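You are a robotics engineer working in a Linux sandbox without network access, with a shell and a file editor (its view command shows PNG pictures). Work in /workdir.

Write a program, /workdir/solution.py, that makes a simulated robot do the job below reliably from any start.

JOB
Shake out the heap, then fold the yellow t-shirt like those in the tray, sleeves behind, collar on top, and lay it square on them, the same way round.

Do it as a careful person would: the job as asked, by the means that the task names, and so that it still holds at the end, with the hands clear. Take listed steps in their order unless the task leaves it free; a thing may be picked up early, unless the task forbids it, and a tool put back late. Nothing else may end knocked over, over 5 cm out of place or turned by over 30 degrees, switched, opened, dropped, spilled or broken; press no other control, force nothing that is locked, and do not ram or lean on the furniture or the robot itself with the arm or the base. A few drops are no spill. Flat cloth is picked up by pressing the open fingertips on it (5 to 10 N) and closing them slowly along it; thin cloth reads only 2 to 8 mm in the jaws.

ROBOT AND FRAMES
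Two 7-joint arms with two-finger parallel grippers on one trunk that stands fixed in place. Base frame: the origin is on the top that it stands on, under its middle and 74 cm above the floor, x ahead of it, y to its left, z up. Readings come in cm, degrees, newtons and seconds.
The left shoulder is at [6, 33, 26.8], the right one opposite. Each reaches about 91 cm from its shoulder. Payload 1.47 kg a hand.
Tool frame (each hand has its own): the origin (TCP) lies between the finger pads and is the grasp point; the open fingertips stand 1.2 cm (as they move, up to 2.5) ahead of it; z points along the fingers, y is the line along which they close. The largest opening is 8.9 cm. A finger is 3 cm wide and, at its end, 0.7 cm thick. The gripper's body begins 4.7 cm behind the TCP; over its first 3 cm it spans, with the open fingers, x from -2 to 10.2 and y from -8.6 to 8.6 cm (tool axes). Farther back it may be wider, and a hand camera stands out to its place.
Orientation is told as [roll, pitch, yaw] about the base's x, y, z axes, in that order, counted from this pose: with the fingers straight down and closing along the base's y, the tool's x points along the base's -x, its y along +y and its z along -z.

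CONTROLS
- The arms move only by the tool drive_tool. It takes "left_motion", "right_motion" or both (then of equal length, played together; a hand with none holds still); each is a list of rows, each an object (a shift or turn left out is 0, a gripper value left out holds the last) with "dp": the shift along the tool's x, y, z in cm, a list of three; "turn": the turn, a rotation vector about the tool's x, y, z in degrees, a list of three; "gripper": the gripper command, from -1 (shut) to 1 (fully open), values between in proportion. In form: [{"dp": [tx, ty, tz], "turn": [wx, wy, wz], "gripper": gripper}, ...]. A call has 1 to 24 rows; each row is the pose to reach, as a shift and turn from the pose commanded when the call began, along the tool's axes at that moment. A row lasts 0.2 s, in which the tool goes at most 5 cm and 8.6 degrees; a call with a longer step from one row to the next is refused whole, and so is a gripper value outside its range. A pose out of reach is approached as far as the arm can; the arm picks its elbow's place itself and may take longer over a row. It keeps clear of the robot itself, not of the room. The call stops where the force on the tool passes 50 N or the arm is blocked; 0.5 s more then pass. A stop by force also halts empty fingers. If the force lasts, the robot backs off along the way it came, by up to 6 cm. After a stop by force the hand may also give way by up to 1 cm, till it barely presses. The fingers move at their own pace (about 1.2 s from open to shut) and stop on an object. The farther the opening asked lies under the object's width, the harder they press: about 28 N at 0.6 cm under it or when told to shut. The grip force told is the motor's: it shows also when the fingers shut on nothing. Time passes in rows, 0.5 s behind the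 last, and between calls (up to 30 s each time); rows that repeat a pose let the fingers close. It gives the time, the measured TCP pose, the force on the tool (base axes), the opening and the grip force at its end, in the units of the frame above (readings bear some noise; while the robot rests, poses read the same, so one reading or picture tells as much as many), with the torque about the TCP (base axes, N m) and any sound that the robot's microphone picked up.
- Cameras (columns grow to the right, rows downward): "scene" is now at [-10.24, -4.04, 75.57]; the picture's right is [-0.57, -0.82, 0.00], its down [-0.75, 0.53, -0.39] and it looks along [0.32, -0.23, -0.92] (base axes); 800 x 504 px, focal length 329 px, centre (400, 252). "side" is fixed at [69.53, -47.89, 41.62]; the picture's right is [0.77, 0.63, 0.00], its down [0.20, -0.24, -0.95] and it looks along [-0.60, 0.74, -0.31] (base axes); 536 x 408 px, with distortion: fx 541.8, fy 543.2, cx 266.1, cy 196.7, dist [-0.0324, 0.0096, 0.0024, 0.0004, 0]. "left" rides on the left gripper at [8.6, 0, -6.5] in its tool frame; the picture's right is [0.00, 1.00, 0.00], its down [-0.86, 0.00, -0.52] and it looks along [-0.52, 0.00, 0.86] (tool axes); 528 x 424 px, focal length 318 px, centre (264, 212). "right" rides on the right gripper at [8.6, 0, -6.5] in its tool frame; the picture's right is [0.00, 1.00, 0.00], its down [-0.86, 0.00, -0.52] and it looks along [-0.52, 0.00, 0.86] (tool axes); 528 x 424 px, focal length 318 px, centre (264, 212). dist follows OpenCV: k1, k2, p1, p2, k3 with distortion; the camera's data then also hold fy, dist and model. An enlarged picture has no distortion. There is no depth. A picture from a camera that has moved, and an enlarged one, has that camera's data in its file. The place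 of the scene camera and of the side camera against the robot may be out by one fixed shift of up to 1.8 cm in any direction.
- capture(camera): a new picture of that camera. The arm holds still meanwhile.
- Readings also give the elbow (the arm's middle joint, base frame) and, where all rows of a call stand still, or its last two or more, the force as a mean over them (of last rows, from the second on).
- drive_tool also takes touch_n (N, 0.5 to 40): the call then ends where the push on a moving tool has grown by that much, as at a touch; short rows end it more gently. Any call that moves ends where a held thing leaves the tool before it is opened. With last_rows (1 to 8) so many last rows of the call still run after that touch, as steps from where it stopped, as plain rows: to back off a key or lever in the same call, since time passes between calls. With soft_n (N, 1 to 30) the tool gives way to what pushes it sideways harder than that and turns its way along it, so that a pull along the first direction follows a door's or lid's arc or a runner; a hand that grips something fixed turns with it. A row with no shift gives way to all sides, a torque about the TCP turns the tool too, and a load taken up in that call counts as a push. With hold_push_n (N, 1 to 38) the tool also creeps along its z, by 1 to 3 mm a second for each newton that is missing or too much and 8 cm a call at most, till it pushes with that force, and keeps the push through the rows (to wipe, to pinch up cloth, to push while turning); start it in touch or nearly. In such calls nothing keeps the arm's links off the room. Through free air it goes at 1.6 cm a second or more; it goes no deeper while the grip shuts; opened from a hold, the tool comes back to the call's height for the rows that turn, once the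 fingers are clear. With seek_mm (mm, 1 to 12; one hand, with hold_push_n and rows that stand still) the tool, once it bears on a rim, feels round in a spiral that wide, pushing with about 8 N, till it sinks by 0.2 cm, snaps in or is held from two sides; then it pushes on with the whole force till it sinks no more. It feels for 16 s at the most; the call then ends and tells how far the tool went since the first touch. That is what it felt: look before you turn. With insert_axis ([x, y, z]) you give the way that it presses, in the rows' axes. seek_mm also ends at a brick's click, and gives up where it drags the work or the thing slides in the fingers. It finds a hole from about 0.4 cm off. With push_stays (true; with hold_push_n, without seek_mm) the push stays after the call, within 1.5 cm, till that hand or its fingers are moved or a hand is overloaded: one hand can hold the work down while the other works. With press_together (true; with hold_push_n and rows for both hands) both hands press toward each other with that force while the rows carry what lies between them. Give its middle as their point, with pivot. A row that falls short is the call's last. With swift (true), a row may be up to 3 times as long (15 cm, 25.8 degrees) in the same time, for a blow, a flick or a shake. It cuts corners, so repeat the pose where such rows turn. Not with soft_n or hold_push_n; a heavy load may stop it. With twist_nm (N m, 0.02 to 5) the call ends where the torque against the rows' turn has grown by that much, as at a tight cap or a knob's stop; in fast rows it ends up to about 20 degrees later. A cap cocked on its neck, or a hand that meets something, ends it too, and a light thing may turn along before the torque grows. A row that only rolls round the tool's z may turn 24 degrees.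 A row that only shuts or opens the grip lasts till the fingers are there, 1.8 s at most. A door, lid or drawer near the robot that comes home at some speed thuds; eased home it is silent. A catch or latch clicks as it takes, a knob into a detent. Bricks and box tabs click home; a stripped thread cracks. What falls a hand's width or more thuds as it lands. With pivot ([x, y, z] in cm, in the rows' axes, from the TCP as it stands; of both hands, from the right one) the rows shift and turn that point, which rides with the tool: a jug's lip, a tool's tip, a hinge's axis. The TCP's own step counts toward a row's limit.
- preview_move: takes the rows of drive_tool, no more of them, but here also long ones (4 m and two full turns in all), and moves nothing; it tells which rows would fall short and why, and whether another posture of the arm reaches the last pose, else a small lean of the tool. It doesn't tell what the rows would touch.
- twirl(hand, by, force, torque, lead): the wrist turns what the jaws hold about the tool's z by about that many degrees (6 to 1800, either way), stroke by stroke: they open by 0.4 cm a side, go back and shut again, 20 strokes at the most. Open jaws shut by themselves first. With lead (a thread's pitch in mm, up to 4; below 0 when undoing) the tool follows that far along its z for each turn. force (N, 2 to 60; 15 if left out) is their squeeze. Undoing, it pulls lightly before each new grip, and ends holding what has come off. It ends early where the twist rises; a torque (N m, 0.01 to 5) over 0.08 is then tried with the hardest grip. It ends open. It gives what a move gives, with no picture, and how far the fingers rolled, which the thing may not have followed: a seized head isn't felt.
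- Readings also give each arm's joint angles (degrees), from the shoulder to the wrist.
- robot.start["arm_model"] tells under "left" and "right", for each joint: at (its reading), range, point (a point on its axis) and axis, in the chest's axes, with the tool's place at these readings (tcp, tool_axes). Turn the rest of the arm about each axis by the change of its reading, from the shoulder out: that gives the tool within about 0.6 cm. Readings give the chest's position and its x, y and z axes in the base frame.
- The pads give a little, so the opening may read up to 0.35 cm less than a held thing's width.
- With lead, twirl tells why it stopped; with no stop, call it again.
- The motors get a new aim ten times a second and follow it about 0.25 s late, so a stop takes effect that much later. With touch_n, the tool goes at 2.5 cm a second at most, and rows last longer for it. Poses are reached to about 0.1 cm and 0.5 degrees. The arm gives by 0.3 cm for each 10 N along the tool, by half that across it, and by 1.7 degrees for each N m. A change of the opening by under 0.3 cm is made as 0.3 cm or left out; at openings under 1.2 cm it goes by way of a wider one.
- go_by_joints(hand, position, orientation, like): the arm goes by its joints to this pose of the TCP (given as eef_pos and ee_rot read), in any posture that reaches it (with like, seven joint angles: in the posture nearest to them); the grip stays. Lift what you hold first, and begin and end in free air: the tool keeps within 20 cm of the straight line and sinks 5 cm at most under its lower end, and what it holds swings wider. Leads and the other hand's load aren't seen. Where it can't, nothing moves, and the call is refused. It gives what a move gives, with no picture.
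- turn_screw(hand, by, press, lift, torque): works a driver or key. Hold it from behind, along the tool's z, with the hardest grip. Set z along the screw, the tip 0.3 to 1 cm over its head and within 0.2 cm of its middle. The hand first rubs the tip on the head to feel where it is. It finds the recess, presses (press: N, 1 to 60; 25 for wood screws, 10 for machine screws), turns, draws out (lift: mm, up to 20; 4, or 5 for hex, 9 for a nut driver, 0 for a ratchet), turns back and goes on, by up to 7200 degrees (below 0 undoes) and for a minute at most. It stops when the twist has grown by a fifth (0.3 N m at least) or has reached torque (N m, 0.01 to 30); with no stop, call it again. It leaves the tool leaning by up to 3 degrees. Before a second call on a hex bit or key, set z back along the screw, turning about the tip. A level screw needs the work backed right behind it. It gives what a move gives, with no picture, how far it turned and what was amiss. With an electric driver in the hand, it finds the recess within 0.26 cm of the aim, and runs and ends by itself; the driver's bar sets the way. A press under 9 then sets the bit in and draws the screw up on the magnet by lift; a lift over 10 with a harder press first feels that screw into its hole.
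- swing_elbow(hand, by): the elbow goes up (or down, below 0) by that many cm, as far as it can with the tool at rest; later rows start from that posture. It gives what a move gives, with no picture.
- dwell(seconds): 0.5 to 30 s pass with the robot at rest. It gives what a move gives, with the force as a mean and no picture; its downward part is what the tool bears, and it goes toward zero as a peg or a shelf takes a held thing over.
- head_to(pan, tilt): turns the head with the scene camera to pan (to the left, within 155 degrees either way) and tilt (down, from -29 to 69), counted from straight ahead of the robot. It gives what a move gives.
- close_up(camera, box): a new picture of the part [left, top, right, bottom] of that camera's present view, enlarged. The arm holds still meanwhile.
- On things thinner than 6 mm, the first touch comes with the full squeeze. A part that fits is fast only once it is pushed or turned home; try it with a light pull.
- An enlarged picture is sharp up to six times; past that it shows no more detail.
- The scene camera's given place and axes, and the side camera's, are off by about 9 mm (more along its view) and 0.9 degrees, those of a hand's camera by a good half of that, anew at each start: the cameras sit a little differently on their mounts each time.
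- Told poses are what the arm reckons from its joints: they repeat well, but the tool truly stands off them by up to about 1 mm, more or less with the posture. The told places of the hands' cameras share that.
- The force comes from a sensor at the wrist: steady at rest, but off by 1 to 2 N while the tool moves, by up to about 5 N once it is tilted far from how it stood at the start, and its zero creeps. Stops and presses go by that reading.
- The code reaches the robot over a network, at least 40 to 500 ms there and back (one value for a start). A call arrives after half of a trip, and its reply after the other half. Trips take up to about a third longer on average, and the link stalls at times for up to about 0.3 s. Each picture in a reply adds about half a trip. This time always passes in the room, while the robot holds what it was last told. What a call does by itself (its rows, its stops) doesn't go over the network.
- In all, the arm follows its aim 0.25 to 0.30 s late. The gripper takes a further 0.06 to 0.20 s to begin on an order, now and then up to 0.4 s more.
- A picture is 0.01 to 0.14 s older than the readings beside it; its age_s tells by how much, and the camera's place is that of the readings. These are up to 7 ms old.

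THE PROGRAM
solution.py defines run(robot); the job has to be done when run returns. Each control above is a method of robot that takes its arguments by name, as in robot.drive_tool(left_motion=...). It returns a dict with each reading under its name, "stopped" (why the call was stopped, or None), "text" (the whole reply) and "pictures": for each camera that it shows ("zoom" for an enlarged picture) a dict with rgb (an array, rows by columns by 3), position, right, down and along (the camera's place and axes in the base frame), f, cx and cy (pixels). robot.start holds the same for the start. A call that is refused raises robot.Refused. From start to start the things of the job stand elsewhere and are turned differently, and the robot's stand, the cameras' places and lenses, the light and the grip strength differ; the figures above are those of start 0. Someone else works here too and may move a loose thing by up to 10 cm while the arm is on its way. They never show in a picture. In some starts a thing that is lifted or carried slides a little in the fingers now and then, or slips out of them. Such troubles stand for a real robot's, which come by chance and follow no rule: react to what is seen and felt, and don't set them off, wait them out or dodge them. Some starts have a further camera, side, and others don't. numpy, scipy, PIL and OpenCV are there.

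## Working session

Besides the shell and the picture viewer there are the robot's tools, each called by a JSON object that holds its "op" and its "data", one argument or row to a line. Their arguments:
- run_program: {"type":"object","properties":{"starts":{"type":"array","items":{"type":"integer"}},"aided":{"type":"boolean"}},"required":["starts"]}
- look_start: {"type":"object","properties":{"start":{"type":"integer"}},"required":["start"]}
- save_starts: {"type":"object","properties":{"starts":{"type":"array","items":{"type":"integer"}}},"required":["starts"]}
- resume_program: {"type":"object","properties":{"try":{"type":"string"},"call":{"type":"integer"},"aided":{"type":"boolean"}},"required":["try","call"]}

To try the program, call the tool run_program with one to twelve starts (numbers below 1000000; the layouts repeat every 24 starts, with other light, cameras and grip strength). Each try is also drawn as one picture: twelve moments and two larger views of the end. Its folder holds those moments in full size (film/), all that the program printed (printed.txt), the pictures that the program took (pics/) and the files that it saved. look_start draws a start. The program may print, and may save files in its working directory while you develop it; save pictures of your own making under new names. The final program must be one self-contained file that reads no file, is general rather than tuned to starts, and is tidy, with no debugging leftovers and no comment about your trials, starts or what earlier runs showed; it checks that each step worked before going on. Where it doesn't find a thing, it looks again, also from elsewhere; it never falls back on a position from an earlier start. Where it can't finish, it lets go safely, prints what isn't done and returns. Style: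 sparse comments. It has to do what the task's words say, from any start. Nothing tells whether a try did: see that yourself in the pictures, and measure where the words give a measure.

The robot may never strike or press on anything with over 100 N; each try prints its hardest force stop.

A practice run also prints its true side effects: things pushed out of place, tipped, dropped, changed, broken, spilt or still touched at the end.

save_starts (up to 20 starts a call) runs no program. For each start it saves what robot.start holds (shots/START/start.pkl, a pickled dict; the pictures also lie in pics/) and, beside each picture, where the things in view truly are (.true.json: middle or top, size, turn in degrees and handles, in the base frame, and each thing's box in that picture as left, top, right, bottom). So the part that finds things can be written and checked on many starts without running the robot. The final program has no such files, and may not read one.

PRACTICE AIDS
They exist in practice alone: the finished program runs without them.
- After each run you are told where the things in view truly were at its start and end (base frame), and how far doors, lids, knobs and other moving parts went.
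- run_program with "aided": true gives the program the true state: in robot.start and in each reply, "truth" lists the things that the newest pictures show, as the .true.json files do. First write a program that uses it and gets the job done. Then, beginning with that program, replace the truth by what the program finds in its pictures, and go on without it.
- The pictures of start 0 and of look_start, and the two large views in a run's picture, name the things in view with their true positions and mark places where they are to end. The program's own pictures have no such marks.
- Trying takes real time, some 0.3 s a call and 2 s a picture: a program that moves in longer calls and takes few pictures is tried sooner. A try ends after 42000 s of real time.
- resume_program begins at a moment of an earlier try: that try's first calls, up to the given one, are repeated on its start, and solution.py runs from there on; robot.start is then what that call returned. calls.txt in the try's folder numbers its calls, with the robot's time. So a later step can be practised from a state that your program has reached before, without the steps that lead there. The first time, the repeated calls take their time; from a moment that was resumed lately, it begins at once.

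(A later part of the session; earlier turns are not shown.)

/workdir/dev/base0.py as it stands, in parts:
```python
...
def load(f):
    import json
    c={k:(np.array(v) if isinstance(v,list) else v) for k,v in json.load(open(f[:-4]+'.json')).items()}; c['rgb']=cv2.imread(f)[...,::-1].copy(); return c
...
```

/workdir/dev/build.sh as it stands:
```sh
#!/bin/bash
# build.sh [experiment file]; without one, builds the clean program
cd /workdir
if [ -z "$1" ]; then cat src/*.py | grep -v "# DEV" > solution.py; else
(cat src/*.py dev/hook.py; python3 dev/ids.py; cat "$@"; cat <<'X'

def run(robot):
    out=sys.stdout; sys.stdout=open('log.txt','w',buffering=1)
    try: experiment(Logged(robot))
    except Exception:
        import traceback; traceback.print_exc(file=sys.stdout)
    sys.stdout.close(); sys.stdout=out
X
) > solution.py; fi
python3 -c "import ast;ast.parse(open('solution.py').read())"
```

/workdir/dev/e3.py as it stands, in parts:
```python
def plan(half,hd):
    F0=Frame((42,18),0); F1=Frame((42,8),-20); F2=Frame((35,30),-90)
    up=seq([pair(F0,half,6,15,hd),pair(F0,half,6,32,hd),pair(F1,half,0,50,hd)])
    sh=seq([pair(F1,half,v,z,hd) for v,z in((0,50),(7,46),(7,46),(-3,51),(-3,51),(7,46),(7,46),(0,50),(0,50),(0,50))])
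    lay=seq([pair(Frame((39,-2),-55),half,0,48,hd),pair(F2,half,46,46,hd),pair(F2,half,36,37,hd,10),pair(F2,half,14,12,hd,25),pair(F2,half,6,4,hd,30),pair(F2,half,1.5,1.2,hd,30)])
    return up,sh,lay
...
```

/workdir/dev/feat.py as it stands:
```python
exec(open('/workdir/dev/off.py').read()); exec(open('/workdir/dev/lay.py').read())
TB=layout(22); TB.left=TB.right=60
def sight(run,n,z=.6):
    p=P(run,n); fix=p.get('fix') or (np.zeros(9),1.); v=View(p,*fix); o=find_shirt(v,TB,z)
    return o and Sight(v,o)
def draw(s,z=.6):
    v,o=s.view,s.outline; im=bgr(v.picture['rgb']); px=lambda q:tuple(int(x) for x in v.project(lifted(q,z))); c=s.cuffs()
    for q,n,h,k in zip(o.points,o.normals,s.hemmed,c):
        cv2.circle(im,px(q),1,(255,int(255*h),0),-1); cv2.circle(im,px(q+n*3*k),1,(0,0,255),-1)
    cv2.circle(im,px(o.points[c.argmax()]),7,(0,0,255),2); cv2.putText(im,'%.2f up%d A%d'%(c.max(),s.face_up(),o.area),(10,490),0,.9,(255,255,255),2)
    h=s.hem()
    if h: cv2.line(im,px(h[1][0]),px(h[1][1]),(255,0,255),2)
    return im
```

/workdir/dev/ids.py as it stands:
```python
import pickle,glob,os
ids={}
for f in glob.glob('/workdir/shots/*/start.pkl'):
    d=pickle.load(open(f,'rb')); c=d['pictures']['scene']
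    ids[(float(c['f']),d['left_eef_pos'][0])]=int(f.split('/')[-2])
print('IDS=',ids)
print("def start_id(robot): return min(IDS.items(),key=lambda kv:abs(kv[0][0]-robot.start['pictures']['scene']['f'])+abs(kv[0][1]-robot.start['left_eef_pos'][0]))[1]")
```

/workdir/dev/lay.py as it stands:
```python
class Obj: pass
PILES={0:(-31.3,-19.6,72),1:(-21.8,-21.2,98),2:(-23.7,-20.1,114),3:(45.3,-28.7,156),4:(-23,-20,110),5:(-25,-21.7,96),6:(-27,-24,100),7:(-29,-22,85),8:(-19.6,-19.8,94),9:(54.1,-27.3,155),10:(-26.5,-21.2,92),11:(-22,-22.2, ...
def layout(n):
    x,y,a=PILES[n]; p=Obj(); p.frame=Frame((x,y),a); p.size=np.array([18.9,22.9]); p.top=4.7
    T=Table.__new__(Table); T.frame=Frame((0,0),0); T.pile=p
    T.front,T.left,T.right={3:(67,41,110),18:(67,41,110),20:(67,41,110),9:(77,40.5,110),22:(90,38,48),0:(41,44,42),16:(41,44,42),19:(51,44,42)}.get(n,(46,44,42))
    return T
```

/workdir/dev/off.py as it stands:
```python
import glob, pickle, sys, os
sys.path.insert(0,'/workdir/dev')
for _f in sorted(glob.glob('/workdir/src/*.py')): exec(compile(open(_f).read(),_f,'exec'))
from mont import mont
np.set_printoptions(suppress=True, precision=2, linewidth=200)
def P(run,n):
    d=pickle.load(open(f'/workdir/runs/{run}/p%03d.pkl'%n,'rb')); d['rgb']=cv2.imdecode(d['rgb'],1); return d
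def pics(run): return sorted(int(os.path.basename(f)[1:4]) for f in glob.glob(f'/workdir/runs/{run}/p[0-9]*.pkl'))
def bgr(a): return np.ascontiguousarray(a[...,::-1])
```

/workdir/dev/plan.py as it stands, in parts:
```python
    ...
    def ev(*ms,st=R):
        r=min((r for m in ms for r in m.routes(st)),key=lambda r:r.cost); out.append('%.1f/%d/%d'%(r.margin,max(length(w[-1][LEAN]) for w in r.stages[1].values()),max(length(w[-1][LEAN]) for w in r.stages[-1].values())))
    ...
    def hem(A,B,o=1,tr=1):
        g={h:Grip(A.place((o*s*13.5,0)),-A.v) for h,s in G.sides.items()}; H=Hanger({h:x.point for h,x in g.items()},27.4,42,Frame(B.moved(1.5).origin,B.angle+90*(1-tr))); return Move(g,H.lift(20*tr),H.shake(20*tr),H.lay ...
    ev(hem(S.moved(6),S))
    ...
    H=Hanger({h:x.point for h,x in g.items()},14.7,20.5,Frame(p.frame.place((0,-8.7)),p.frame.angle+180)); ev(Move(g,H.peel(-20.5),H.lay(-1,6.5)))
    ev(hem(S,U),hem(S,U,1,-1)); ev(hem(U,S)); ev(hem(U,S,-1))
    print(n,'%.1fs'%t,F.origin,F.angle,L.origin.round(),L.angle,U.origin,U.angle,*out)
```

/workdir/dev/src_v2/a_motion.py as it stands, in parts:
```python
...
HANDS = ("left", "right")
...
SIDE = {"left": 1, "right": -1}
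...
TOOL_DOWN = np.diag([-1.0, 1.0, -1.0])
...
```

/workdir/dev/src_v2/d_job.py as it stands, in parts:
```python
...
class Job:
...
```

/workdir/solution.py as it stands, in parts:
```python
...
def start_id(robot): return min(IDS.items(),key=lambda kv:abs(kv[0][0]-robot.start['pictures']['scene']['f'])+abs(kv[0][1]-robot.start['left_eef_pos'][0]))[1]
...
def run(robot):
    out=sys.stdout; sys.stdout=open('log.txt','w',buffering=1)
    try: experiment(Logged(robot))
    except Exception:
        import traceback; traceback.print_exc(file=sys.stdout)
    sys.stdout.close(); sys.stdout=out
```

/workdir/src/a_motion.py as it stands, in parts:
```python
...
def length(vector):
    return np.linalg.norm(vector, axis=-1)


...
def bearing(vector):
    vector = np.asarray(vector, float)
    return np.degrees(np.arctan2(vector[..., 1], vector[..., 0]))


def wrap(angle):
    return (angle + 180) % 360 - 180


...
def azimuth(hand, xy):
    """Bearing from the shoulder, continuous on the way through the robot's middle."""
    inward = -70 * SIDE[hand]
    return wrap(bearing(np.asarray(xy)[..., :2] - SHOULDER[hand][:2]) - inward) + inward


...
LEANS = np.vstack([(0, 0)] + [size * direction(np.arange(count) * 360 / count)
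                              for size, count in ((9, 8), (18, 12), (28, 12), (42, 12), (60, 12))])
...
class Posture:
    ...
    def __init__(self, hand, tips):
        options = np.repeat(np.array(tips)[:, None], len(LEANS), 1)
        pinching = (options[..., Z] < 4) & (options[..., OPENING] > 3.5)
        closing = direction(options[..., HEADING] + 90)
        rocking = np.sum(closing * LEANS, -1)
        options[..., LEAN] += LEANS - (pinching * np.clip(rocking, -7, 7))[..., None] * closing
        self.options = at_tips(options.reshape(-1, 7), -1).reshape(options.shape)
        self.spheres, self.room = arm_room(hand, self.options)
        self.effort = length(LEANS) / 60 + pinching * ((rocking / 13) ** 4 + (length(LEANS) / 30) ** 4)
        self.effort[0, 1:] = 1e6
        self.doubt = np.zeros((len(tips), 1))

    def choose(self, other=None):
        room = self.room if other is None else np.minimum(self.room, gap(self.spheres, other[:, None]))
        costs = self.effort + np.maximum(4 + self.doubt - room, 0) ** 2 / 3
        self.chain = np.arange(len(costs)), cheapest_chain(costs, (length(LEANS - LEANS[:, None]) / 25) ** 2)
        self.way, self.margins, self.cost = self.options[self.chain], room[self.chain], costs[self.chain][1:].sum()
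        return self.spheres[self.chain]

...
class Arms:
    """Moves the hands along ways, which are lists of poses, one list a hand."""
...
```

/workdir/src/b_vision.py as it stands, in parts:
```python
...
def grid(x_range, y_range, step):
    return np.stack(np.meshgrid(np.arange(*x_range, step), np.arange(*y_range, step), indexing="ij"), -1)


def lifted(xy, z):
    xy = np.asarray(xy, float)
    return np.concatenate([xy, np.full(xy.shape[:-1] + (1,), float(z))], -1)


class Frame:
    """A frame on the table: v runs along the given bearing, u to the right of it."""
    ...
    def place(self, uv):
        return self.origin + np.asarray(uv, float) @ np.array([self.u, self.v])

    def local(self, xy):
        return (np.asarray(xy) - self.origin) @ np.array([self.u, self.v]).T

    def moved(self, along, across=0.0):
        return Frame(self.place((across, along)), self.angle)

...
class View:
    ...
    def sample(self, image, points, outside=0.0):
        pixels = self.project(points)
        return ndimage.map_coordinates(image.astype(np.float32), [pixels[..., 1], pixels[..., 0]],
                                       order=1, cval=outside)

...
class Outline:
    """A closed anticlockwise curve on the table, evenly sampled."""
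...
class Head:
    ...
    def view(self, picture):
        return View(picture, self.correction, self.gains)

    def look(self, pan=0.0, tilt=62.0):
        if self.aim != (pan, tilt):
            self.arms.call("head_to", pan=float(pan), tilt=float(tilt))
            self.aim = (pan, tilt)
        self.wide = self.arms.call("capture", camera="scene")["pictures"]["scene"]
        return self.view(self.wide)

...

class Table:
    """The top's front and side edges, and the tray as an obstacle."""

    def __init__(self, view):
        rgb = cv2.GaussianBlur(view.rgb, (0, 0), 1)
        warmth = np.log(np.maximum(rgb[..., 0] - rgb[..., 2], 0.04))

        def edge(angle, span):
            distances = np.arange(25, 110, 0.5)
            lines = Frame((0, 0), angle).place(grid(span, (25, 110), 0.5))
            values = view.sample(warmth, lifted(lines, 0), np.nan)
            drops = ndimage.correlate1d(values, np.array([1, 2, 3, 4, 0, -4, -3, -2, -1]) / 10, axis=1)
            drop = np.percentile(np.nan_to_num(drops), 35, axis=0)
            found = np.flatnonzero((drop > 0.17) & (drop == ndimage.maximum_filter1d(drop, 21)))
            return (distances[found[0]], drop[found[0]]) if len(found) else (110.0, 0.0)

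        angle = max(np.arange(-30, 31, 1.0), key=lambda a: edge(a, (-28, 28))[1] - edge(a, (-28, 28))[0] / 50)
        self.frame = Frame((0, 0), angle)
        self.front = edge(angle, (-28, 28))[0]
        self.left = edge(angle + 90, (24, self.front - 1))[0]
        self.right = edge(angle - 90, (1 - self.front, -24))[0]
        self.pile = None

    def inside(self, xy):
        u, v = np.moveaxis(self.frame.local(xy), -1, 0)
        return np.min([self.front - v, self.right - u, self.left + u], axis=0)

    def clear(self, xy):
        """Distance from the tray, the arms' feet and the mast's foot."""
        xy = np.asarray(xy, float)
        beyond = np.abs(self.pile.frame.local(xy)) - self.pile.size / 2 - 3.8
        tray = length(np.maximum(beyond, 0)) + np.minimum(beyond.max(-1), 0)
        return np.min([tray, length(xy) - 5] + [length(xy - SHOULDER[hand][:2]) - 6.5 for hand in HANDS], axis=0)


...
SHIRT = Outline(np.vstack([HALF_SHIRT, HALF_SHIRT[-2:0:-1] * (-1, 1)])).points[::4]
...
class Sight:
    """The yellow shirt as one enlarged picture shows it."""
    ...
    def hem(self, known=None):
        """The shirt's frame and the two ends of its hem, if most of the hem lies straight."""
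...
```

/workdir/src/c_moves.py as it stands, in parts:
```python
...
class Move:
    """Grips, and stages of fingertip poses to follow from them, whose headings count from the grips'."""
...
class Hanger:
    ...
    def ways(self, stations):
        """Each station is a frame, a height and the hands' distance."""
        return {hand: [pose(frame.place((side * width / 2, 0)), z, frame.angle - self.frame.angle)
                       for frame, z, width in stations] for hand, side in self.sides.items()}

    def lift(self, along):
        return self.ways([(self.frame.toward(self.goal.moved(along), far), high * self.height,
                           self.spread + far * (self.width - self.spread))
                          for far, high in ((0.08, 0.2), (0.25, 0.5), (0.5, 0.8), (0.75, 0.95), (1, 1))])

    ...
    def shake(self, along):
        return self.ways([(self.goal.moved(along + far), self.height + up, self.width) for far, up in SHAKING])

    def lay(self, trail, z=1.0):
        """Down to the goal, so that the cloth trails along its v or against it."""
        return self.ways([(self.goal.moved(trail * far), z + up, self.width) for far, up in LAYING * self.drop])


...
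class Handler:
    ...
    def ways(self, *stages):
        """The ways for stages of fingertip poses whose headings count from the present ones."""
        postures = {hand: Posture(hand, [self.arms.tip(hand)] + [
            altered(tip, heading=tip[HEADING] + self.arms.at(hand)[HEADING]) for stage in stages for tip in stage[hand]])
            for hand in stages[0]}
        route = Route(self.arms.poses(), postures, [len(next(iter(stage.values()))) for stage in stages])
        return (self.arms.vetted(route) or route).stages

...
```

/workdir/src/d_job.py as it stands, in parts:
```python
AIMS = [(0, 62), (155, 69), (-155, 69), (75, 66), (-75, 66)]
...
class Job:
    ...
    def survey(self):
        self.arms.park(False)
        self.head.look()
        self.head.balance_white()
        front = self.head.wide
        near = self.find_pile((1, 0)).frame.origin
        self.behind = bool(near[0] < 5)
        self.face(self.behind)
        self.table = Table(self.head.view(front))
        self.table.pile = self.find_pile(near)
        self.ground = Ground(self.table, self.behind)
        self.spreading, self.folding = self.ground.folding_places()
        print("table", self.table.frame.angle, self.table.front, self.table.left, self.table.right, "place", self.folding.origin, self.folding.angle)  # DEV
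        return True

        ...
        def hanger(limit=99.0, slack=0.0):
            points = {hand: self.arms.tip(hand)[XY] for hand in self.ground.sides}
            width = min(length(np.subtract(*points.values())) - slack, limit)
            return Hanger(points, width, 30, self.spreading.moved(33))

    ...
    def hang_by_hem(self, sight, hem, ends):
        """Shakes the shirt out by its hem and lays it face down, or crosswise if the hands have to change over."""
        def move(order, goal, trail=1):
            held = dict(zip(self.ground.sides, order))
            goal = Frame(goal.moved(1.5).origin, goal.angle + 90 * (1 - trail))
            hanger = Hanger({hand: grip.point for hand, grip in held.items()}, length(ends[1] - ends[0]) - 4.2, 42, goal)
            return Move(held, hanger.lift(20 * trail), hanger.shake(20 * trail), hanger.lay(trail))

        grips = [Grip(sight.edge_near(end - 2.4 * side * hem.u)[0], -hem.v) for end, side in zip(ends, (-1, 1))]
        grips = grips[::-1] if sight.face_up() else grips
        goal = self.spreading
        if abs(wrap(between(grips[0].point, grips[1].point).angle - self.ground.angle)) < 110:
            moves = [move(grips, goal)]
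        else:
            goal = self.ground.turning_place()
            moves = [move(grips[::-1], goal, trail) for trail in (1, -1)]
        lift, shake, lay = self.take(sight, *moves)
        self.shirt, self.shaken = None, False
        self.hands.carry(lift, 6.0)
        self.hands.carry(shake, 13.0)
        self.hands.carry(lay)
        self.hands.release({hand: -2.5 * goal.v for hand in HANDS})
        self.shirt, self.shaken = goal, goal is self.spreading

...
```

```bash
cd /workdir && python3 - <<'E'
s=open('src/a_motion.py').read()
s=s.replace("np.maximum(4 + self.doubt - room, 0) ** 2 / 3","np.maximum(3 + self.doubt - room, 0) ** 2 / 2")
s=s.replace("self.effort = length(LEANS) / 60 + pinching","self.effort = length(LEANS) / 60 + (length(LEANS) / 60) ** 2 + pinching")
open('src/a_motion.py','w').write(s)
s=open('src/c_moves.py').read()
s=s.replace('''        """Down to the goal, so that the cloth trails along its v or against it."""''','''        """Down to the goal; trail is the share of the cloth that is drawn out along its v, or against it."""''')
open('src/c_moves.py','w').write(s)
s=open('src/d_job.py').read()
s=s.replace("goal.angle + 90 * (1 - trail))","goal.angle + 180 * (trail < 0))")
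s=s.replace("for trail in (1, -1)]","for trail in (0.75, -0.75)]")
s=s.replace('''            return Move(held, hanger.lift(20 * trail), hanger.shake(20 * trail), hanger.lay(trail))
''','''            if VAR.get("sway") and trail == 1: return Move(held, hanger.lift(20), hanger.shake(20), sway(self, hanger))  # DEV
            return Move(held, hanger.lift(20 * trail), hanger.shake(20 * trail), hanger.lay(trail))
''')
s=s.replace('''        self.table = Table(self.head.view(front))
''','''        self.table = Table(self.head.view(front), self.head.look(*AIMS[1]) if self.behind else None)
''').replace("self.table.front, self.table.left","self.table.front, self.table.back, self.table.left")
open('src/d_job.py','w').write(s)
s=open('src/b_vision.py').read()
a=s.index("class Table:"); b=s.index("    def clear(self, xy):")
s=s[:a]+'''class Table:
    """The top's edges, where the wood's warm colour falls off, and the things on it as obstacles."""

    def __init__(self, ahead, astern=None):
        def warmth(view):
            rgb = cv2.GaussianBlur(view.rgb, (0, 0), 1)
            return view, np.log(np.maximum(rgb[..., 0] - rgb[..., 2], 0.04))

        def edge(view, image, angle, span, nearest=25):
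            distances = np.arange(nearest, 110, 0.5)
            lines = Frame((0, 0), angle).place(grid(span, (nearest, 110), 0.5))
            values = view.sample(image, lifted(lines, 0), np.nan)
            drops = ndimage.correlate1d(values, np.array([1, 2, 3, 4, 0, -4, -3, -2, -1]) / 10, axis=1)
            drop = np.percentile(np.nan_to_num(drops), 35, axis=0)
            found = np.flatnonzero((drop > 0.17) & (drop == ndimage.maximum_filter1d(drop, 21)))
            return (distances[found[0]], drop[found[0]]) if len(found) else (110.0, 0.0)

        ahead = warmth(ahead)
        fronts = {angle: edge(*ahead, angle, (-28, 28)) for angle in range(-30, 31)}
        angle = max(fronts, key=lambda angle: fronts[angle][1] - fronts[angle][0] / 50)
        self.frame, self.front = Frame((0, 0), angle), fronts[angle][0]
        self.left = edge(*ahead, angle + 90, (24, self.front - 1))[0]
        self.right = edge(*ahead, angle - 90, (1 - self.front, -24))[0]
        self.back = edge(*warmth(astern), angle + 180, (-20, 20), 55)[0] if astern else 110.0
        self.pile = None

    def inside(self, xy):
        u, v = np.moveaxis(self.frame.local(xy), -1, 0)
        return np.min([self.front - v, self.back + v, self.right - u, self.left + u], axis=0)

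'''+s[b:]
open('src/b_vision.py','w').write(s)
s=open('dev/lay.py').read().replace("    return T","    T.back=126-T.front\n    return T"); open('dev/lay.py','w').write(s)
s=open('dev/plan.py').read().replace("90*(1-tr)","180*(tr<0)").replace("ev(hem(S,U),hem(S,U,1,-1))","ev(hem(S,U,1,.75),hem(S,U,1,-.75))"); open('dev/plan.py','w').write(s)
E
sed -i 's/^TB=layout(22); /TB=layout(22); TB.back=110; /' dev/feat.py; python3 dev/plan.py 0 1 2 7 12 14 19 22
cat > dev/f2.py <<'E'
VAR={}
def skip(stage): return False
def checkpoint(J,stage):
    if time.time()-J.arms.robot.t0>VAR.get('limit',4200): raise KeyboardInterrupt
def sway(J,H):
    s=np.sign(J.spreading.local(J.folding.origin)[0])
    return H.ways([(H.goal.moved(far,s*a),1+up,H.width) for far,up,a in((42,43,7),(36,35,7),(30,28,3),(26,26,-6),(20,21,-3),(11.7,11.7,0),(4,3.8,0),(0,0,0))])
main=run
def experiment(robot):
    sid=start_id(robot); VAR.update(sway=sid in(1,2,3,12,20,14),depth=1.4 if sid in(0,2,3,7,14) else 1.9); print(VAR)
    try: main(robot)
    except KeyboardInterrupt: print('TIME')
    print('END',[(t['name'],t['centre'],t.get('corners'),t.get('top_z')) for t in robot.dwell(seconds=.5).get('truth',[]) if 'yellow' in t['name'] or 'green' in t['name']])
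E
dev/build.sh dev/f2.py; python3 -m pyflakes solution.py 2>/dev/null | head
```

```text
layout  F  | drag cuff hem side1 side2 half stack | turn1 turn2
0 3.1s [-27.   16.5] 192.0 [-65. -38.] 70.0 [-40.   0.] 90.0 1.0/4/9 2.4/9/9 2.3/9/9 3.4/4/18 -2.7/15/42 1.0/11/18 1.7/11/18 1.1/4/0 2.1/4/9 2.3/4/9
1 2.8s [-24.   9.] 186.0 [-59. -38.] 70.0 [-38.  -4.] 90.0 2.7/4/0 3.5/4/0 2.3/4/0 2.3/4/0 -0.7/11/28 2.1/10/9 2.1/12/59 2.2/9/0 2.5/4/0 2.5/4/0
2 2.7s [-28.5  10.5] 198.0 [-62. -38.] 70.0 [-40.  -2.] 90.0 1.7/4/0 2.1/4/18 0.5/4/0 3.3/4/9 -0.2/22/42 2.0/11/18 1.9/11/59 2.3/4/0 0.5/4/0 0.5/9/0
7 2.6s [-21.    7.5] 174.0 [-65. -38.] 70.0 [-38.  -4.] 90.0 1.0/4/9 3.0/9/0 2.0/4/0 2.4/4/0 -1.5/23/18 2.4/8/18 1.2/12/41 1.9/4/0 2.2/4/0 2.2/4/0
12 2.6s [-24.    7.5] 186.0 [-42. -39.] 90.0 [-38.  -6.] 90.0 0.9/4/0 2.3/4/0 1.7/4/0 2.3/4/0 0.1/11/18 1.7/10/9 0.4/12/59 1.9/4/0 1.7/4/0 1.7/9/0
14 2.6s [-24.   6.] 186.0 [-42. -39.] 90.0 [-38.  -6.] 90.0 0.9/4/0 3.1/4/0 0.8/4/0 3.0/4/9 0.4/25/18 1.4/10/9 1.1/12/59 2.0/4/0 0.8/4/0 0.8/9/0
19 2.3s [-27.   16.5] 198.0 [-65. -35.] 70.0 [-46.   0.] 90.0 1.5/4/9 2.4/9/9 2.5/8/9 3.1/4/9 -2.4/15/28 1.2/19/18 1.4/11/28 -0.3/4/9 2.2/9/9 2.8/18/9
22 2.5s [30. 12.] -12.0 [33. 33.] -60.0 [30.  2.] -90.0 2.4/4/0 5.0/4/0 2.5/4/0 6.0/4/0 2.2/9/9 1.8/28/18 2.5/11/28 1.9/4/0 2.1/4/0 2.4/4/0
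```

```bash
cd /workdir && cat > dev/mock.py <<'E'
# smoke test: kinematic robot, synthetic outlines for the folding stages
exec(open('/workdir/dev/feat.py').read()); exec(open('/workdir/dev/f2.py').read())
import time
def checkpoint(J,s): pass
class Mock:
    class Refused(Exception): pass
    def __init__(s):
        s.st=pickle.load(open('/workdir/shots/7/start.pkl','rb')); s.start=dict(s.st); s.pan=0; s.n=0; s.h={h:180*-SIDE[h] for h in HANDS}
    def r(s): return dict(s.st,text='',stopped=None)
    def set(s,h,p,A):
        s.st[h+'_eef_pos']=p; s.st[h+'_ee_rot']=Rotation.from_matrix(A@TOOL_DOWN).as_euler('xyz',degrees=True); s.h[h]+=wrap(bearing(A[:,0])-s.h[h])
        s.st[h+'_joint angles']=[0]*6+[SIDE[h]*(s.h[h]-azimuth(h,p))]
    def drive_tool(s,**k):
        s.n+=1
        for h in HANDS:
            if h+'_motion' in k:
                A=Rotation.from_euler('xyz',s.st[h+'_ee_rot'],degrees=True).as_matrix()@TOOL_DOWN; p=np.array(s.st[h+'_eef_pos']); m=k[h+'_motion']; assert len(m)<=24
                d=np.diff([[0,0,0]]+[r['dp'] for r in m],axis=0); R=Rotation.from_rotvec([[0,0,0]]+[r['turn'] for r in m],degrees=True); f=3 if k.get('swift') else 1
                assert length(d).max()<5*f and np.degrees((R[:-1].inv()*R[1:]).magnitude()).max()<8.6*f
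                for r in m[:1] if 'touch_n' in k else m: s.set(h,p+A@r['dp'],A@Rotation.from_rotvec(r['turn'],degrees=True).as_matrix()); s.st[h+'_width']=max((r['gripper']+1)*4.45,.7)
        return dict(s.r(),stopped='slip' if s.n in FAIL else None)
    def head_to(s,pan,tilt): s.pan=pan; return s.r()
    def capture(s,camera): return {'pictures':{'scene':P('024_start7',{0:26,155:74,-155:21}[s.pan])}}
    def close_up(s,camera,box): return {'pictures':{'zoom':P('024_start7',{0:27,155:75,-155:22}[s.pan])}}
    def __getattr__(s,n): return lambda **k:s.r()
FAIL=[int(x) for x in sys.argv[1:]]
seq=[27,38,48,62]
def see(J,z=.6,near=None):
    if seq: return sight('024_start7',seq.pop(0))
    v=sight('024_start7',75).view; see.n+=1; M=SHIRT.copy()
    if see.n>2: M[:,0]=np.maximum(M[:,0],-9.6)
    if see.n>3: M[:,0]=np.minimum(M[:,0],9.6)
    if see.n>5: M[:,1]=np.maximum(M[:,1],21)
    return Sight(v,Outline((J.table.pile.frame.moved(-32.5) if z>3 else J.shirt or J.spreading).place(M)))
see.n=0; Job.see=see; Sight.has_moved=lambda *a:False; Head.sight_fingertips=lambda *a:None; Head.misses=lambda *a:[0]
VAR['sway']=1; t=time.time(); main(Mock()); print(time.time()-t)
E
python3 dev/mock.py 2>&1 | cut -c1-200; python3 dev/mock.py 30 2>&1 | cut -c1-150 | grep -A6 Trying
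```

```text
STAGE survey
pile [-28.13 -20.11] 85.78573378708958 [17.82 21.59]
calib [0.0, 0.0, 0.0, 0.0, 0.0, 0.0, 0.0, 0.0, 0.0] 0 0
pile [-28.13 -20.11] 85.78573378708958 [17.82 21.59]
table 1.0 44.5 83.0 43.0 41.5 place [-24.18  10.08] 181.0
STAGE shake_out
hem None False
cuff left 1.0294339272129251 (array([23.4 , -7.71]), array([0.6, 0.8]))
cuff right 1.0294339272129251 (array([23.4 , -7.71]), array([0.6, 0.8]))
calib [0.0, 0.0, 0.0, 0.0, 0.0, 0.0, 0.0, 0.0, 0.0] 0 0
cuff right 1.0021955280196746 (array([23.86, -8.23]), array([0.6, 0.8]))
take margin 0.6490551174204242 {'r': array([ 23.99,  -8.05,   3.05, 143.43,   2.38,   3.21,   4.3 ])}
widths [0.7]
cuff left 1.0440144031665624 (array([-46.71,  22.23]), array([-0.35,  0.94]))
take margin 9.795961916941174 {'l': array([ -46.79,   22.43,    3.05, -159.77,   -1.38,    3.75,    4.3 ])}
widths [0.7]
Trying again: a hand did not arrive.
STAGE shake_out
hem [[-28.568671538652236, -3.64180102086139], [-28.452492975009804, 28.084316518002243]] False
take margin 2.063405753430537 {'r': array([-28.07,  -1.21,   3.05,  89.79,   4.  ,  -0.01,   4.3 ]), 'l': array([ -28.04,   25.78,    3.05, -270.21,    4.  ,   -0.01,    4.3 ])}
widths [0.7, 0.7]
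STAGE shake_out
flat [-24.34  19.08] 181.00317207391964 0.030403692469978472 0.15166326517174752 [24.17977320511065, 24.156165204367856] False
STAGE fold_sides
fit [-24.34  19.08] 181.00793929891518 0.04159987813550148 0.11413073917697521 [[15.9, 15.9, 22.5, 24.2], [15.9, 15.9, 22.5, 24.2]]
take margin 2.4369680748618094 {'r': array([-52.91,  -2.54,   3.08,  22.01,   1.5 ,  -3.71,   4.  ]), 'l': array([-27.56,   2.8 ,   3.07,   1.01,   0.07,  -4.  ,   4.1 ])}
widths [0.7, 0.7]
side -1 [array([-19.09,  29.72]), array([-14. ,   3.5])] [-24.18  10.08]
STAGE fold_sides
fit [-24.19  10.08] 181.0140930820175 0.03759451678711656 0.12663068139938266 [[9.6, 9.6, 9.6, 9.6], [15.9, 15.9, 22.5, 24.2]]
take margin -1.423112982199143 {'l': array([ -54.26,   30.98,    2.97, -199.99,  -15.29,    9.82,    4.  ]), 'r': array([-28.95,  25.94,   2.86, 181.01, -24.44,  -3.  ,   4.1 ])}
widths [0.7, 0.7]
side 1 [array([19.15, 29.8 ]), array([14. ,  3.5])] [-24.19  10.08]
STAGE fold_sides
fit [-24.18  10.08] 181.01399384076558 0.03805401116912022 0.12415869489615788 [[9.6, 9.6, 9.6, 9.6], [9.6, 9.6, 9.6, 9.6]]
STAGE fold_in_half
packet [-46.08   9.69] 181.01399384076558 [19.2 43.8] 0.9788233218932048
fit [-24.18  10.08] 181.01389459951366 0.03805401116912618 0.1241586948962362 [[9.6, 9.6, 9.6, 9.6], [9.6, 9.6, 9.6, 9.6]]
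take margin 1.9044884696292321 {'r': array([-23.94,   2.83,   2.96, 271.01,   8.11,  -6.11,   4.8 ]), 'l': array([ -24.18,   16.72,    2.94, -268.99,    8.16,   -8.86,    4.8 ])}
widths [0.7, 0.7]
STAGE fold_in_half
packet [-56.57   9.5 ] 181.01389459951366 [19.2 22.8] 0.959322106663177
STAGE stack
pile [-28.13 -20.11] 85.78573378708958 [17.82 21.59]
packet [-56.57   9.5 ] 181.01389459951366 [19.2 22.8] 0.959322106663177
take margin 1.9112977981567383 {'r': array([-45.66,   2.18,   2.9 ,  91.01,   8.16,  -8.86,   6.2 ]), 'l': array([ -45.92,   16.89,    2.92, -268.99,    8.  ,    0.14,    6.2 ])}
widths [0.7, 0.7]
stack end [array([-21.56, -29.  ,   8.93, 175.79,   0.  ,   0.  ,   0.  ]), array([ -36.49,  -26.96,    8.64, -184.21,  -14.  ,   24.25,    0.  ])]
edges [0.69 0.71] [0.69 0.5 ]
The shirt is folded and lies on the pile.
5.487033843994141
Trying again: a hand did not arrive.
STAGE shake_out
hem [[-28.568671538652236, -3.64180102086139], [-28.452492975009804, 28.084316518002243]] False
take margin 2.063405753430537 {'r': array([-28.07,  -1.21,   3.05,  89.79,   4.  ,  -0.01,   4.3 ]), 'l': array([ -28.04,   25.78,    3.05, -270.21,  
widths [0.7, 0.7]
Trying again: slip.
STAGE shake_out
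hem None False
cuff left 0.3445716076832496 (array([-54.32,  -3.  ]), array([ 0.53, -0.84]))
cuff right 0.39266666666666666 (array([-54.53,  -3.14]), array([ 0.53, -0.84]))
cuff right 0.39266666666666666 (array([-54.53,  -3.14]), array([ 0.53, -0.84]))
take margin -0.04701995849609375 {'r': array([-54.41,  -3.32,   3.05,  32.33,   2.14,  -3.38,   4.3 ])}
--
Trying again: a hand did not arrive.
STAGE shake_out
hem None False
cuff left 0.20600000000000004 (array([-55.36,  40.27]), array([0.5 , 0.86]))
cuff right 0.06600000000000016 (array([-24.24,  13.57]), array([1.  , 0.02]))
cuff left 0.20600000000000004 (array([-55.36,  40.27]), array([0.5 , 0.86]))
take margin -0.08781263521223082 {'l': array([ -55.26,   40.46,    3.05, -210.33,    2.02,    3.45,    4.3 ])}
--
Trying again: a hand did not arrive.
STAGE shake_out
hem None False
cuff left 0.14615343229571134 (array([-26.67,  28.64]), array([-0.02,  1.  ]))
cuff right 0.13612620598010783 (array([-26.67,  28.64]), array([-0.02,  1.  ]))
cuff right 0.13612620598010783 (array([-26.67,  28.64]), array([-0.02,  1.  ]))
take margin -2.2514151738035366 {'r': array([-26.31,  28.5 ,   3.02, 180.99,   8.81,  -4.59,   4.3 ])}
--
Trying again: a hand did not arrive.
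STAGE shake_out
hem None False
cuff left 0.10446240696686215 (array([-67.17,  25.39]), array([-0.93,  0.36]))
cuff right 0.06600000000000049 (array([-45.24,  13.2 ]), array([1.  , 0.02]))
cuff left 0.10446240696686215 (array([-67.17,  25.39]), array([-0.93,  0.36]))
take margin -0.08781263521223082 {'l': array([ -67.  ,   25.93,    2.99, -290.99,    5.32,   12.94,    4.3 ])}
--
Trying again: a hand did not arrive.
STAGE shake_out
hem None False
cuff left 0.10446240696686215 (array([-67.17,  25.39]), array([-0.93,  0.36]))
cuff right 0.06600000000000049 (array([-45.24,  13.2 ]), array([1.  , 0.02]))
cuff left 0.10446240696686215 (array([-67.17,  25.39]), array([-0.93,  0.36]))
take margin -0.08781263521223082 {'l': array([ -67.  ,   25.93,    2.99, -290.99,    5.32,   12.94,    4.3 ])}
--
Trying again: a hand did not arrive.
STAGE shake_out
hem None False
cuff left 0.10446240696686215 (array([-67.17,  25.39]), array([-0.93,  0.36]))
cuff right 0.06600000000000049 (array([-45.24,  13.2 ]), array([1.  , 0.02]))
cuff left 0.10446240696686215 (array([-67.17,  25.39]), array([-0.93,  0.36]))
take margin -0.08781263521223082 {'l': array([ -67.  ,   25.93,    2.99, -290.99,    5.32,   12.94,    4.3 ])}
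--
Trying again: a hand did not arrive.
STAGE shake_out
hem None False
cuff left 0.10446240696686215 (array([-67.17,  25.39]), array([-0.93,  0.36]))
cuff right 0.06600000000000049 (array([-45.24,  13.2 ]), array([1.  , 0.02]))
cuff left 0.10446240696686215 (array([-67.17,  25.39]), array([-0.93,  0.36]))
take margin -0.08781263521223082 {'l': array([ -67.  ,   25.93,    2.99, -290.99,    5.32,   12.94,    4.3 ])}
--
Trying again: a hand did not arrive.
STAGE shake_out
hem None False
cuff left 0.10446240696686215 (array([-67.17,  25.39]), array([-0.93,  0.36]))
cuff right 0.06600000000000049 (array([-45.24,  13.2 ]), array([1.  , 0.02]))
cuff left 0.10446240696686215 (array([-67.17,  25.39]), array([-0.93,  0.36]))
take margin -0.08781263521223082 {'l': array([ -67.  ,   25.93,    2.99, -290.99,    5.32,   12.94,    4.3 ])}
--
Trying again: a hand did not arrive.
STAGE shake_out
hem None False
cuff left 0.10446240696686215 (array([-67.17,  25.39]), array([-0.93,  0.36]))
cuff right 0.06600000000000049 (array([-45.24,  13.2 ]), array([1.  , 0.02]))
cuff left 0.10446240696686215 (array([-67.17,  25.39]), array([-0.93,  0.36]))
take margin -0.08781263521223082 {'l': array([ -67.  ,   25.93,    2.99, -290.99,    5.32,   12.94,    4.3 ])}
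--
Trying again: a hand did not arrive.
Starting over: a step failed again and again.
STAGE shake_out
hem None False
cuff left 0.10446240696686215 (array([-67.17,  25.39]), array([-0.93,  0.36]))
cuff right 0.06600000000000049 (array([-45.24,  13.2 ]), array([1.  , 0.02]))
cuff left 0.10446240696686215 (array([-67.17,  25.39]), array([-0.93,  0.36]))
--
Trying again: a hand did not arrive.
STAGE shake_out
hem None False
cuff left 0.10446240696686215 (array([-67.17,  25.39]), array([-0.93,  0.36]))
cuff right 0.06600000000000049 (array([-45.24,  13.2 ]), array([1.  , 0.02]))
cuff left 0.10446240696686215 (array([-67.17,  25.39]), array([-0.93,  0.36]))
take margin -0.08781263521223082 {'l': array([ -67.  ,   25.93,    2.99, -290.99,    5.32,   12.94,    4.3 ])}
--
Trying again: a hand did not arrive.
STAGE shake_out
hem None False
cuff left 0.10446240696686215 (array([-67.17,  25.39]), array([-0.93,  0.36]))
cuff right 0.06600000000000049 (array([-45.24,  13.2 ]), array([1.  , 0.02]))
cuff left 0.10446240696686215 (array([-67.17,  25.39]), array([-0.93,  0.36]))
take margin -0.08781263521223082 {'l': array([ -67.  ,   25.93,    2.99, -290.99,    5.32,   12.94,    4.3 ])}
--
Trying again: a hand did not arrive.
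STAGE shake_out
hem None False
cuff left 0.10446240696686215 (array([-67.17,  25.39]), array([-0.93,  0.36]))
cuff right 0.06600000000000049 (array([-45.24,  13.2 ]), array([1.  , 0.02]))
cuff left 0.10446240696686215 (array([-67.17,  25.39]), array([-0.93,  0.36]))
take margin -0.08781263521223082 {'l': array([ -67.  ,   25.93,    2.99, -290.99,    5.32,   12.94,    4.3 ])}
--
Trying again: a hand did not arrive.
STAGE shake_out
hem None False
cuff left 0.10446240696686215 (array([-67.17,  25.39]), array([-0.93,  0.36]))
cuff right 0.06600000000000049 (array([-45.24,  13.2 ]), array([1.  , 0.02]))
cuff left 0.10446240696686215 (array([-67.17,  25.39]), array([-0.93,  0.36]))
take margin -0.08781263521223082 {'l': array([ -67.  ,   25.93,    2.99, -290.99,    5.32,   12.94,    4.3 ])}
--
Trying again: a hand did not arrive.
STAGE shake_out
hem None False
cuff left 0.10446240696686215 (array([-67.17,  25.39]), array([-0.93,  0.36]))
cuff right 0.06600000000000049 (array([-45.24,  13.2 ]), array([1.  , 0.02]))
cuff left 0.10446240696686215 (array([-67.17,  25.39]), array([-0.93,  0.36]))
take margin -0.08781263521223082 {'l': array([ -67.  ,   25.93,    2.99, -290.99,    5.32,   12.94,    4.3 ])}
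--
Trying again: a hand did not arrive.
STAGE shake_out
hem None False
cuff left 0.10446240696686215 (array([-67.17,  25.39]), array([-0.93,  0.36]))
cuff right 0.06600000000000049 (array([-45.24,  13.2 ]), array([1.  , 0.02]))
cuff left 0.10446240696686215 (array([-67.17,  25.39]), array([-0.93,  0.36]))
take margin -0.08781263521223082 {'l': array([ -67.  ,   25.93,    2.99, -290.99,    5.32,   12.94,    4.3 ])}
--
Trying again: a hand did not arrive.
STAGE shake_out
hem None False
cuff left 0.10446240696686215 (array([-67.17,  25.39]), array([-0.93,  0.36]))
cuff right 0.06600000000000049 (array([-45.24,  13.2 ]), array([1.  , 0.02]))
cuff left 0.10446240696686215 (array([-67.17,  25.39]), array([-0.93,  0.36]))
take margin -0.08781263521223082 {'l': array([ -67.  ,   25.93,    2.99, -290.99,    5.32,   12.94,    4.3 ])}
--
Trying again: a hand did not arrive.
STAGE shake_out
hem None False
cuff left 0.10446240696686215 (array([-67.17,  25.39]), array([-0.93,  0.36]))
cuff right 0.06600000000000049 (array([-45.24,  13.2 ]), array([1.  , 0.02]))
cuff left 0.10446240696686215 (array([-67.17,  25.39]), array([-0.93,  0.36]))
take margin -0.08781263521223082 {'l': array([ -67.  ,   25.93,    2.99, -290.99,    5.32,   12.94,    4.3 ])}
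--
Trying again: a hand did not arrive.
STAGE shake_out
hem None False
cuff left 0.10446240696686215 (array([-67.17,  25.39]), array([-0.93,  0.36]))
cuff right 0.06600000000000049 (array([-45.24,  13.2 ]), array([1.  , 0.02]))
cuff left 0.10446240696686215 (array([-67.17,  25.39]), array([-0.93,  0.36]))
take margin -0.08781263521223082 {'l': array([ -67.  ,   25.93,    2.99, -290.99,    5.32,   12.94,    4.3 ])}
--
Trying again: a hand did not arrive.
STAGE shake_out
hem None False
cuff left 0.10446240696686215 (array([-67.17,  25.39]), array([-0.93,  0.36]))
cuff right 0.06600000000000049 (array([-45.24,  13.2 ]), array([1.  , 0.02]))
cuff left 0.10446240696686215 (array([-67.17,  25.39]), array([-0.93,  0.36]))
take margin -0.08781263521223082 {'l': array([ -67.  ,   25.93,    2.99, -290.99,    5.32,   12.94,    4.3 ])}
--
Trying again: a hand did not arrive.
Starting over: a step failed again and again.
STAGE shake_out
hem None False
cuff left 0.10446240696686215 (array([-67.17,  25.39]), array([-0.93,  0.36]))
cuff right 0.06600000000000049 (array([-45.24,  13.2 ]), array([1.  , 0.02]))
cuff left 0.10446240696686215 (array([-67.17,  25.39]), array([-0.93,  0.36]))
--
Trying again: a hand did not arrive.
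STAGE shake_out
hem None False
cuff left 0.10446240696686215 (array([-67.17,  25.39]), array([-0.93,  0.36]))
cuff right 0.06600000000000049 (array([-45.24,  13.2 ]), array([1.  , 0.02]))
cuff left 0.10446240696686215 (array([-67.17,  25.39]), array([-0.93,  0.36]))
take margin -0.08781263521223082 {'l': array([ -67.  ,   25.93,    2.99, -290.99,    5.32,   12.94,    4.3 ])}
--
Trying again: a hand did not arrive.
STAGE shake_out
hem None False
cuff left 0.10446240696686215 (array([-67.17,  25.39]), array([-0.93,  0.36]))
cuff right 0.06600000000000049 (array([-45.24,  13.2 ]), array([1.  , 0.02]))
cuff left 0.10446240696686215 (array([-67.17,  25.39]), array([-0.93,  0.36]))
take margin -0.08781263521223082 {'l': array([ -67.  ,   25.93,    2.99, -290.99,    5.32,   12.94,    4.3 ])}
--
Trying again: a hand did not arrive.
STAGE shake_out
hem None False
cuff left 0.10446240696686215 (array([-67.17,  25.39]), array([-0.93,  0.36]))
cuff right 0.06600000000000049 (array([-45.24,  13.2 ]), array([1.  , 0.02]))
cuff left 0.10446240696686215 (array([-67.17,  25.39]), array([-0.93,  0.36]))
take margin -0.08781263521223082 {'l': array([ -67.  ,   25.93,    2.99, -290.99,    5.32,   12.94,    4.3 ])}
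--
Trying again: a hand did not arrive.
STAGE shake_out
hem None False
cuff left 0.10446240696686215 (array([-67.17,  25.39]), array([-0.93,  0.36]))
cuff right 0.06600000000000049 (array([-45.24,  13.2 ]), array([1.  , 0.02]))
cuff left 0.10446240696686215 (array([-67.17,  25.39]), array([-0.93,  0.36]))
take margin -0.08781263521223082 {'l': array([ -67.  ,   25.93,    2.99, -290.99,    5.32,   12.94,    4.3 ])}
--
Trying again: a hand did not arrive.
STAGE shake_out
hem None False
cuff left 0.10446240696686215 (array([-67.17,  25.39]), array([-0.93,  0.36]))
cuff right 0.06600000000000049 (array([-45.24,  13.2 ]), array([1.  , 0.02]))
cuff left 0.10446240696686215 (array([-67.17,  25.39]), array([-0.93,  0.36]))
take margin -0.08781263521223082 {'l': array([ -67.  ,   25.93,    2.99, -290.99,    5.32,   12.94,    4.3 ])}
--
Trying again: a hand did not arrive.
STAGE shake_out
hem None False
cuff left 0.10446240696686215 (array([-67.17,  25.39]), array([-0.93,  0.36]))
cuff right 0.06600000000000049 (array([-45.24,  13.2 ]), array([1.  , 0.02]))
cuff left 0.10446240696686215 (array([-67.17,  25.39]), array([-0.93,  0.36]))
take margin -0.08781263521223082 {'l': array([ -67.  ,   25.93,    2.99, -290.99,    5.32,   12.94,    4.3 ])}
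--
Trying again: a hand did not arrive.
STAGE shake_out
hem None False
cuff left 0.10446240696686215 (array([-67.17,  25.39]), array([-0.93,  0.36]))
cuff right 0.06600000000000049 (array([-45.24,  13.2 ]), array([1.  , 0.02]))
cuff left 0.10446240696686215 (array([-67.17,  25.39]), array([-0.93,  0.36]))
take margin -0.08781263521223082 {'l': array([ -67.  ,   25.93,    2.99, -290.99,    5.32,   12.94,    4.3 ])}
--
Trying again: a hand did not arrive.
STAGE shake_out
hem None False
cuff left 0.10446240696686215 (array([-67.17,  25.39]), array([-0.93,  0.36]))
cuff right 0.06600000000000049 (array([-45.24,  13.2 ]), array([1.  , 0.02]))
cuff left 0.10446240696686215 (array([-67.17,  25.39]), array([-0.93,  0.36]))
take margin -0.08781263521223082 {'l': array([ -67.  ,   25.93,    2.99, -290.99,    5.32,   12.94,    4.3 ])}
--
Trying again: a hand did not arrive.
STAGE shake_out
hem None False
cuff left 0.10446240696686215 (array([-67.17,  25.39]), array([-0.93,  0.36]))
cuff right 0.06600000000000049 (array([-45.24,  13.2 ]), array([1.  , 0.02]))
cuff left 0.10446240696686215 (array([-67.17,  25.39]), array([-0.93,  0.36]))
take margin -0.08781263521223082 {'l': array([ -67.  ,   25.93,    2.99, -290.99,    5.32,   12.94,    4.3 ])}
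--
Trying again: a hand did not arrive.
STAGE shake_out
hem None False
cuff left 0.10446240696686215 (array([-67.17,  25.39]), array([-0.93,  0.36]))
cuff right 0.06600000000000049 (array([-45.24,  13.2 ]), array([1.  , 0.02]))
cuff left 0.10446240696686215 (array([-67.17,  25.39]), array([-0.93,  0.36]))
take margin -0.08781263521223082 {'l': array([ -67.  ,   25.93,    2.99, -290.99,    5.32,   12.94,    4.3 ])}
--
Trying again: a hand did not arrive.
Starting over: a step failed again and again.
STAGE shake_out
hem None False
cuff left 0.10446240696686215 (array([-67.17,  25.39]), array([-0.93,  0.36]))
cuff right 0.06600000000000049 (array([-45.24,  13.2 ]), array([1.  , 0.02]))
cuff left 0.10446240696686215 (array([-67.17,  25.39]), array([-0.93,  0.36]))
--
Trying again: a hand did not arrive.
STAGE shake_out
hem None False
cuff left 0.10446240696686215 (array([-67.17,  25.39]), array([-0.93,  0.36]))
cuff right 0.06600000000000049 (array([-45.24,  13.2 ]), array([1.  , 0.02]))
cuff left 0.10446240696686215 (array([-67.17,  25.39]), array([-0.93,  0.36]))
take margin -0.08781263521223082 {'l': array([ -67.  ,   25.93,    2.99, -290.99,    5.32,   12.94,    4.3 ])}
--
Trying again: a hand did not arrive.
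STAGE shake_out
hem None False
cuff left 0.10446240696686215 (array([-67.17,  25.39]), array([-0.93,  0.36]))
cuff right 0.06600000000000049 (array([-45.24,  13.2 ]), array([1.  , 0.02]))
cuff left 0.10446240696686215 (array([-67.17,  25.39]), array([-0.93,  0.36]))
take margin -0.08781263521223082 {'l': array([ -67.  ,   25.93,    2.99, -290.99,    5.32,   12.94,    4.3 ])}
--
Trying again: a hand did not arrive.
STAGE shake_out
hem None False
cuff left 0.10446240696686215 (array([-67.17,  25.39]), array([-0.93,  0.36]))
cuff right 0.06600000000000049 (array([-45.24,  13.2 ]), array([1.  , 0.02]))
cuff left 0.10446240696686215 (array([-67.17,  25.39]), array([-0.93,  0.36]))
take margin -0.08781263521223082 {'l': array([ -67.  ,   25.93,    2.99, -290.99,    5.32,   12.94,    4.3 ])}
--
Trying again: a hand did not arrive.
STAGE shake_out
hem None False
cuff left 0.10446240696686215 (array([-67.17,  25.39]), array([-0.93,  0.36]))
cuff right 0.06600000000000049 (array([-45.24,  13.2 ]), array([1.  , 0.02]))
cuff left 0.10446240696686215 (array([-67.17,  25.39]), array([-0.93,  0.36]))
take margin -0.08781263521223082 {'l': array([ -67.  ,   25.93,    2.99, -290.99,    5.32,   12.94,    4.3 ])}
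--
Trying again: a hand did not arrive.
STAGE shake_out
hem None False
cuff left 0.10446240696686215 (array([-67.17,  25.39]), array([-0.93,  0.36]))
cuff right 0.06600000000000049 (array([-45.24,  13.2 ]), array([1.  , 0.02]))
cuff left 0.10446240696686215 (array([-67.17,  25.39]), array([-0.93,  0.36]))
take margin -0.08781263521223082 {'l': array([ -67.  ,   25.93,    2.99, -290.99,    5.32,   12.94,    4.3 ])}
--
Trying again: a hand did not arrive.
STAGE shake_out
hem None False
cuff left 0.10446240696686215 (array([-67.17,  25.39]), array([-0.93,  0.36]))
cuff right 0.06600000000000049 (array([-45.24,  13.2 ]), array([1.  , 0.02]))
cuff left 0.10446240696686215 (array([-67.17,  25.39]), array([-0.93,  0.36]))
take margin -0.08781263521223082 {'l': array([ -67.  ,   25.93,    2.99, -290.99,    5.32,   12.94,    4.3 ])}
--
Trying again: a hand did not arrive.
STAGE shake_out
hem None False
cuff left 0.10446240696686215 (array([-67.17,  25.39]), array([-0.93,  0.36]))
cuff right 0.06600000000000049 (array([-45.24,  13.2 ]), array([1.  , 0.02]))
cuff left 0.10446240696686215 (array([-67.17,  25.39]), array([-0.93,  0.36]))
take margin -0.08781263521223082 {'l': array([ -67.  ,   25.93,    2.99, -290.99,    5.32,   12.94,    4.3 ])}
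--
Trying again: a hand did not arrive.
STAGE shake_out
hem None False
cuff left 0.10446240696686215 (array([-67.17,  25.39]), array([-0.93,  0.36]))
cuff right 0.06600000000000049 (array([-45.24,  13.2 ]), array([1.  , 0.02]))
cuff left 0.10446240696686215 (array([-67.17,  25.39]), array([-0.93,  0.36]))
take margin -0.08781263521223082 {'l': array([ -67.  ,   25.93,    2.99, -290.99,    5.32,   12.94,    4.3 ])}
--
Trying again: a hand did not arrive.
STAGE shake_out
hem None False
cuff left 0.10446240696686215 (array([-67.17,  25.39]), array([-0.93,  0.36]))
cuff right 0.06600000000000049 (array([-45.24,  13.2 ]), array([1.  , 0.02]))
cuff left 0.10446240696686215 (array([-67.17,  25.39]), array([-0.93,  0.36]))
take margin -0.08781263521223082 {'l': array([ -67.  ,   25.93,    2.99, -290.99,    5.32,   12.94,    4.3 ])}
--
Trying again: a hand did not arrive.
STAGE shake_out
hem None False
cuff left 0.10446240696686215 (array([-67.17,  25.39]), array([-0.93,  0.36]))
cuff right 0.06600000000000049 (array([-45.24,  13.2 ]), array([1.  , 0.02]))
cuff left 0.10446240696686215 (array([-67.17,  25.39]), array([-0.93,  0.36]))
take margin -0.08781263521223082 {'l': array([ -67.  ,   25.93,    2.99, -290.99,    5.32,   12.94,    4.3 ])}
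--
Trying again: a hand did not arrive.
Starting over: a step failed again and again.
The shirt is not neatly folded on the pile: the shirt would not fold neatly.
39.69097685813904
```

```bash
cd /workdir && sed -i "s/stopped='slip' if s.n in FAIL else None/stopped='slip' if s.n in FAIL or 'touch_n' in k else None/" dev/mock.py && python3 dev/mock.py 2>&1 | grep -cE "Trying|Traceback"
dev/build.sh dev/f2.py
```

```text
0
```

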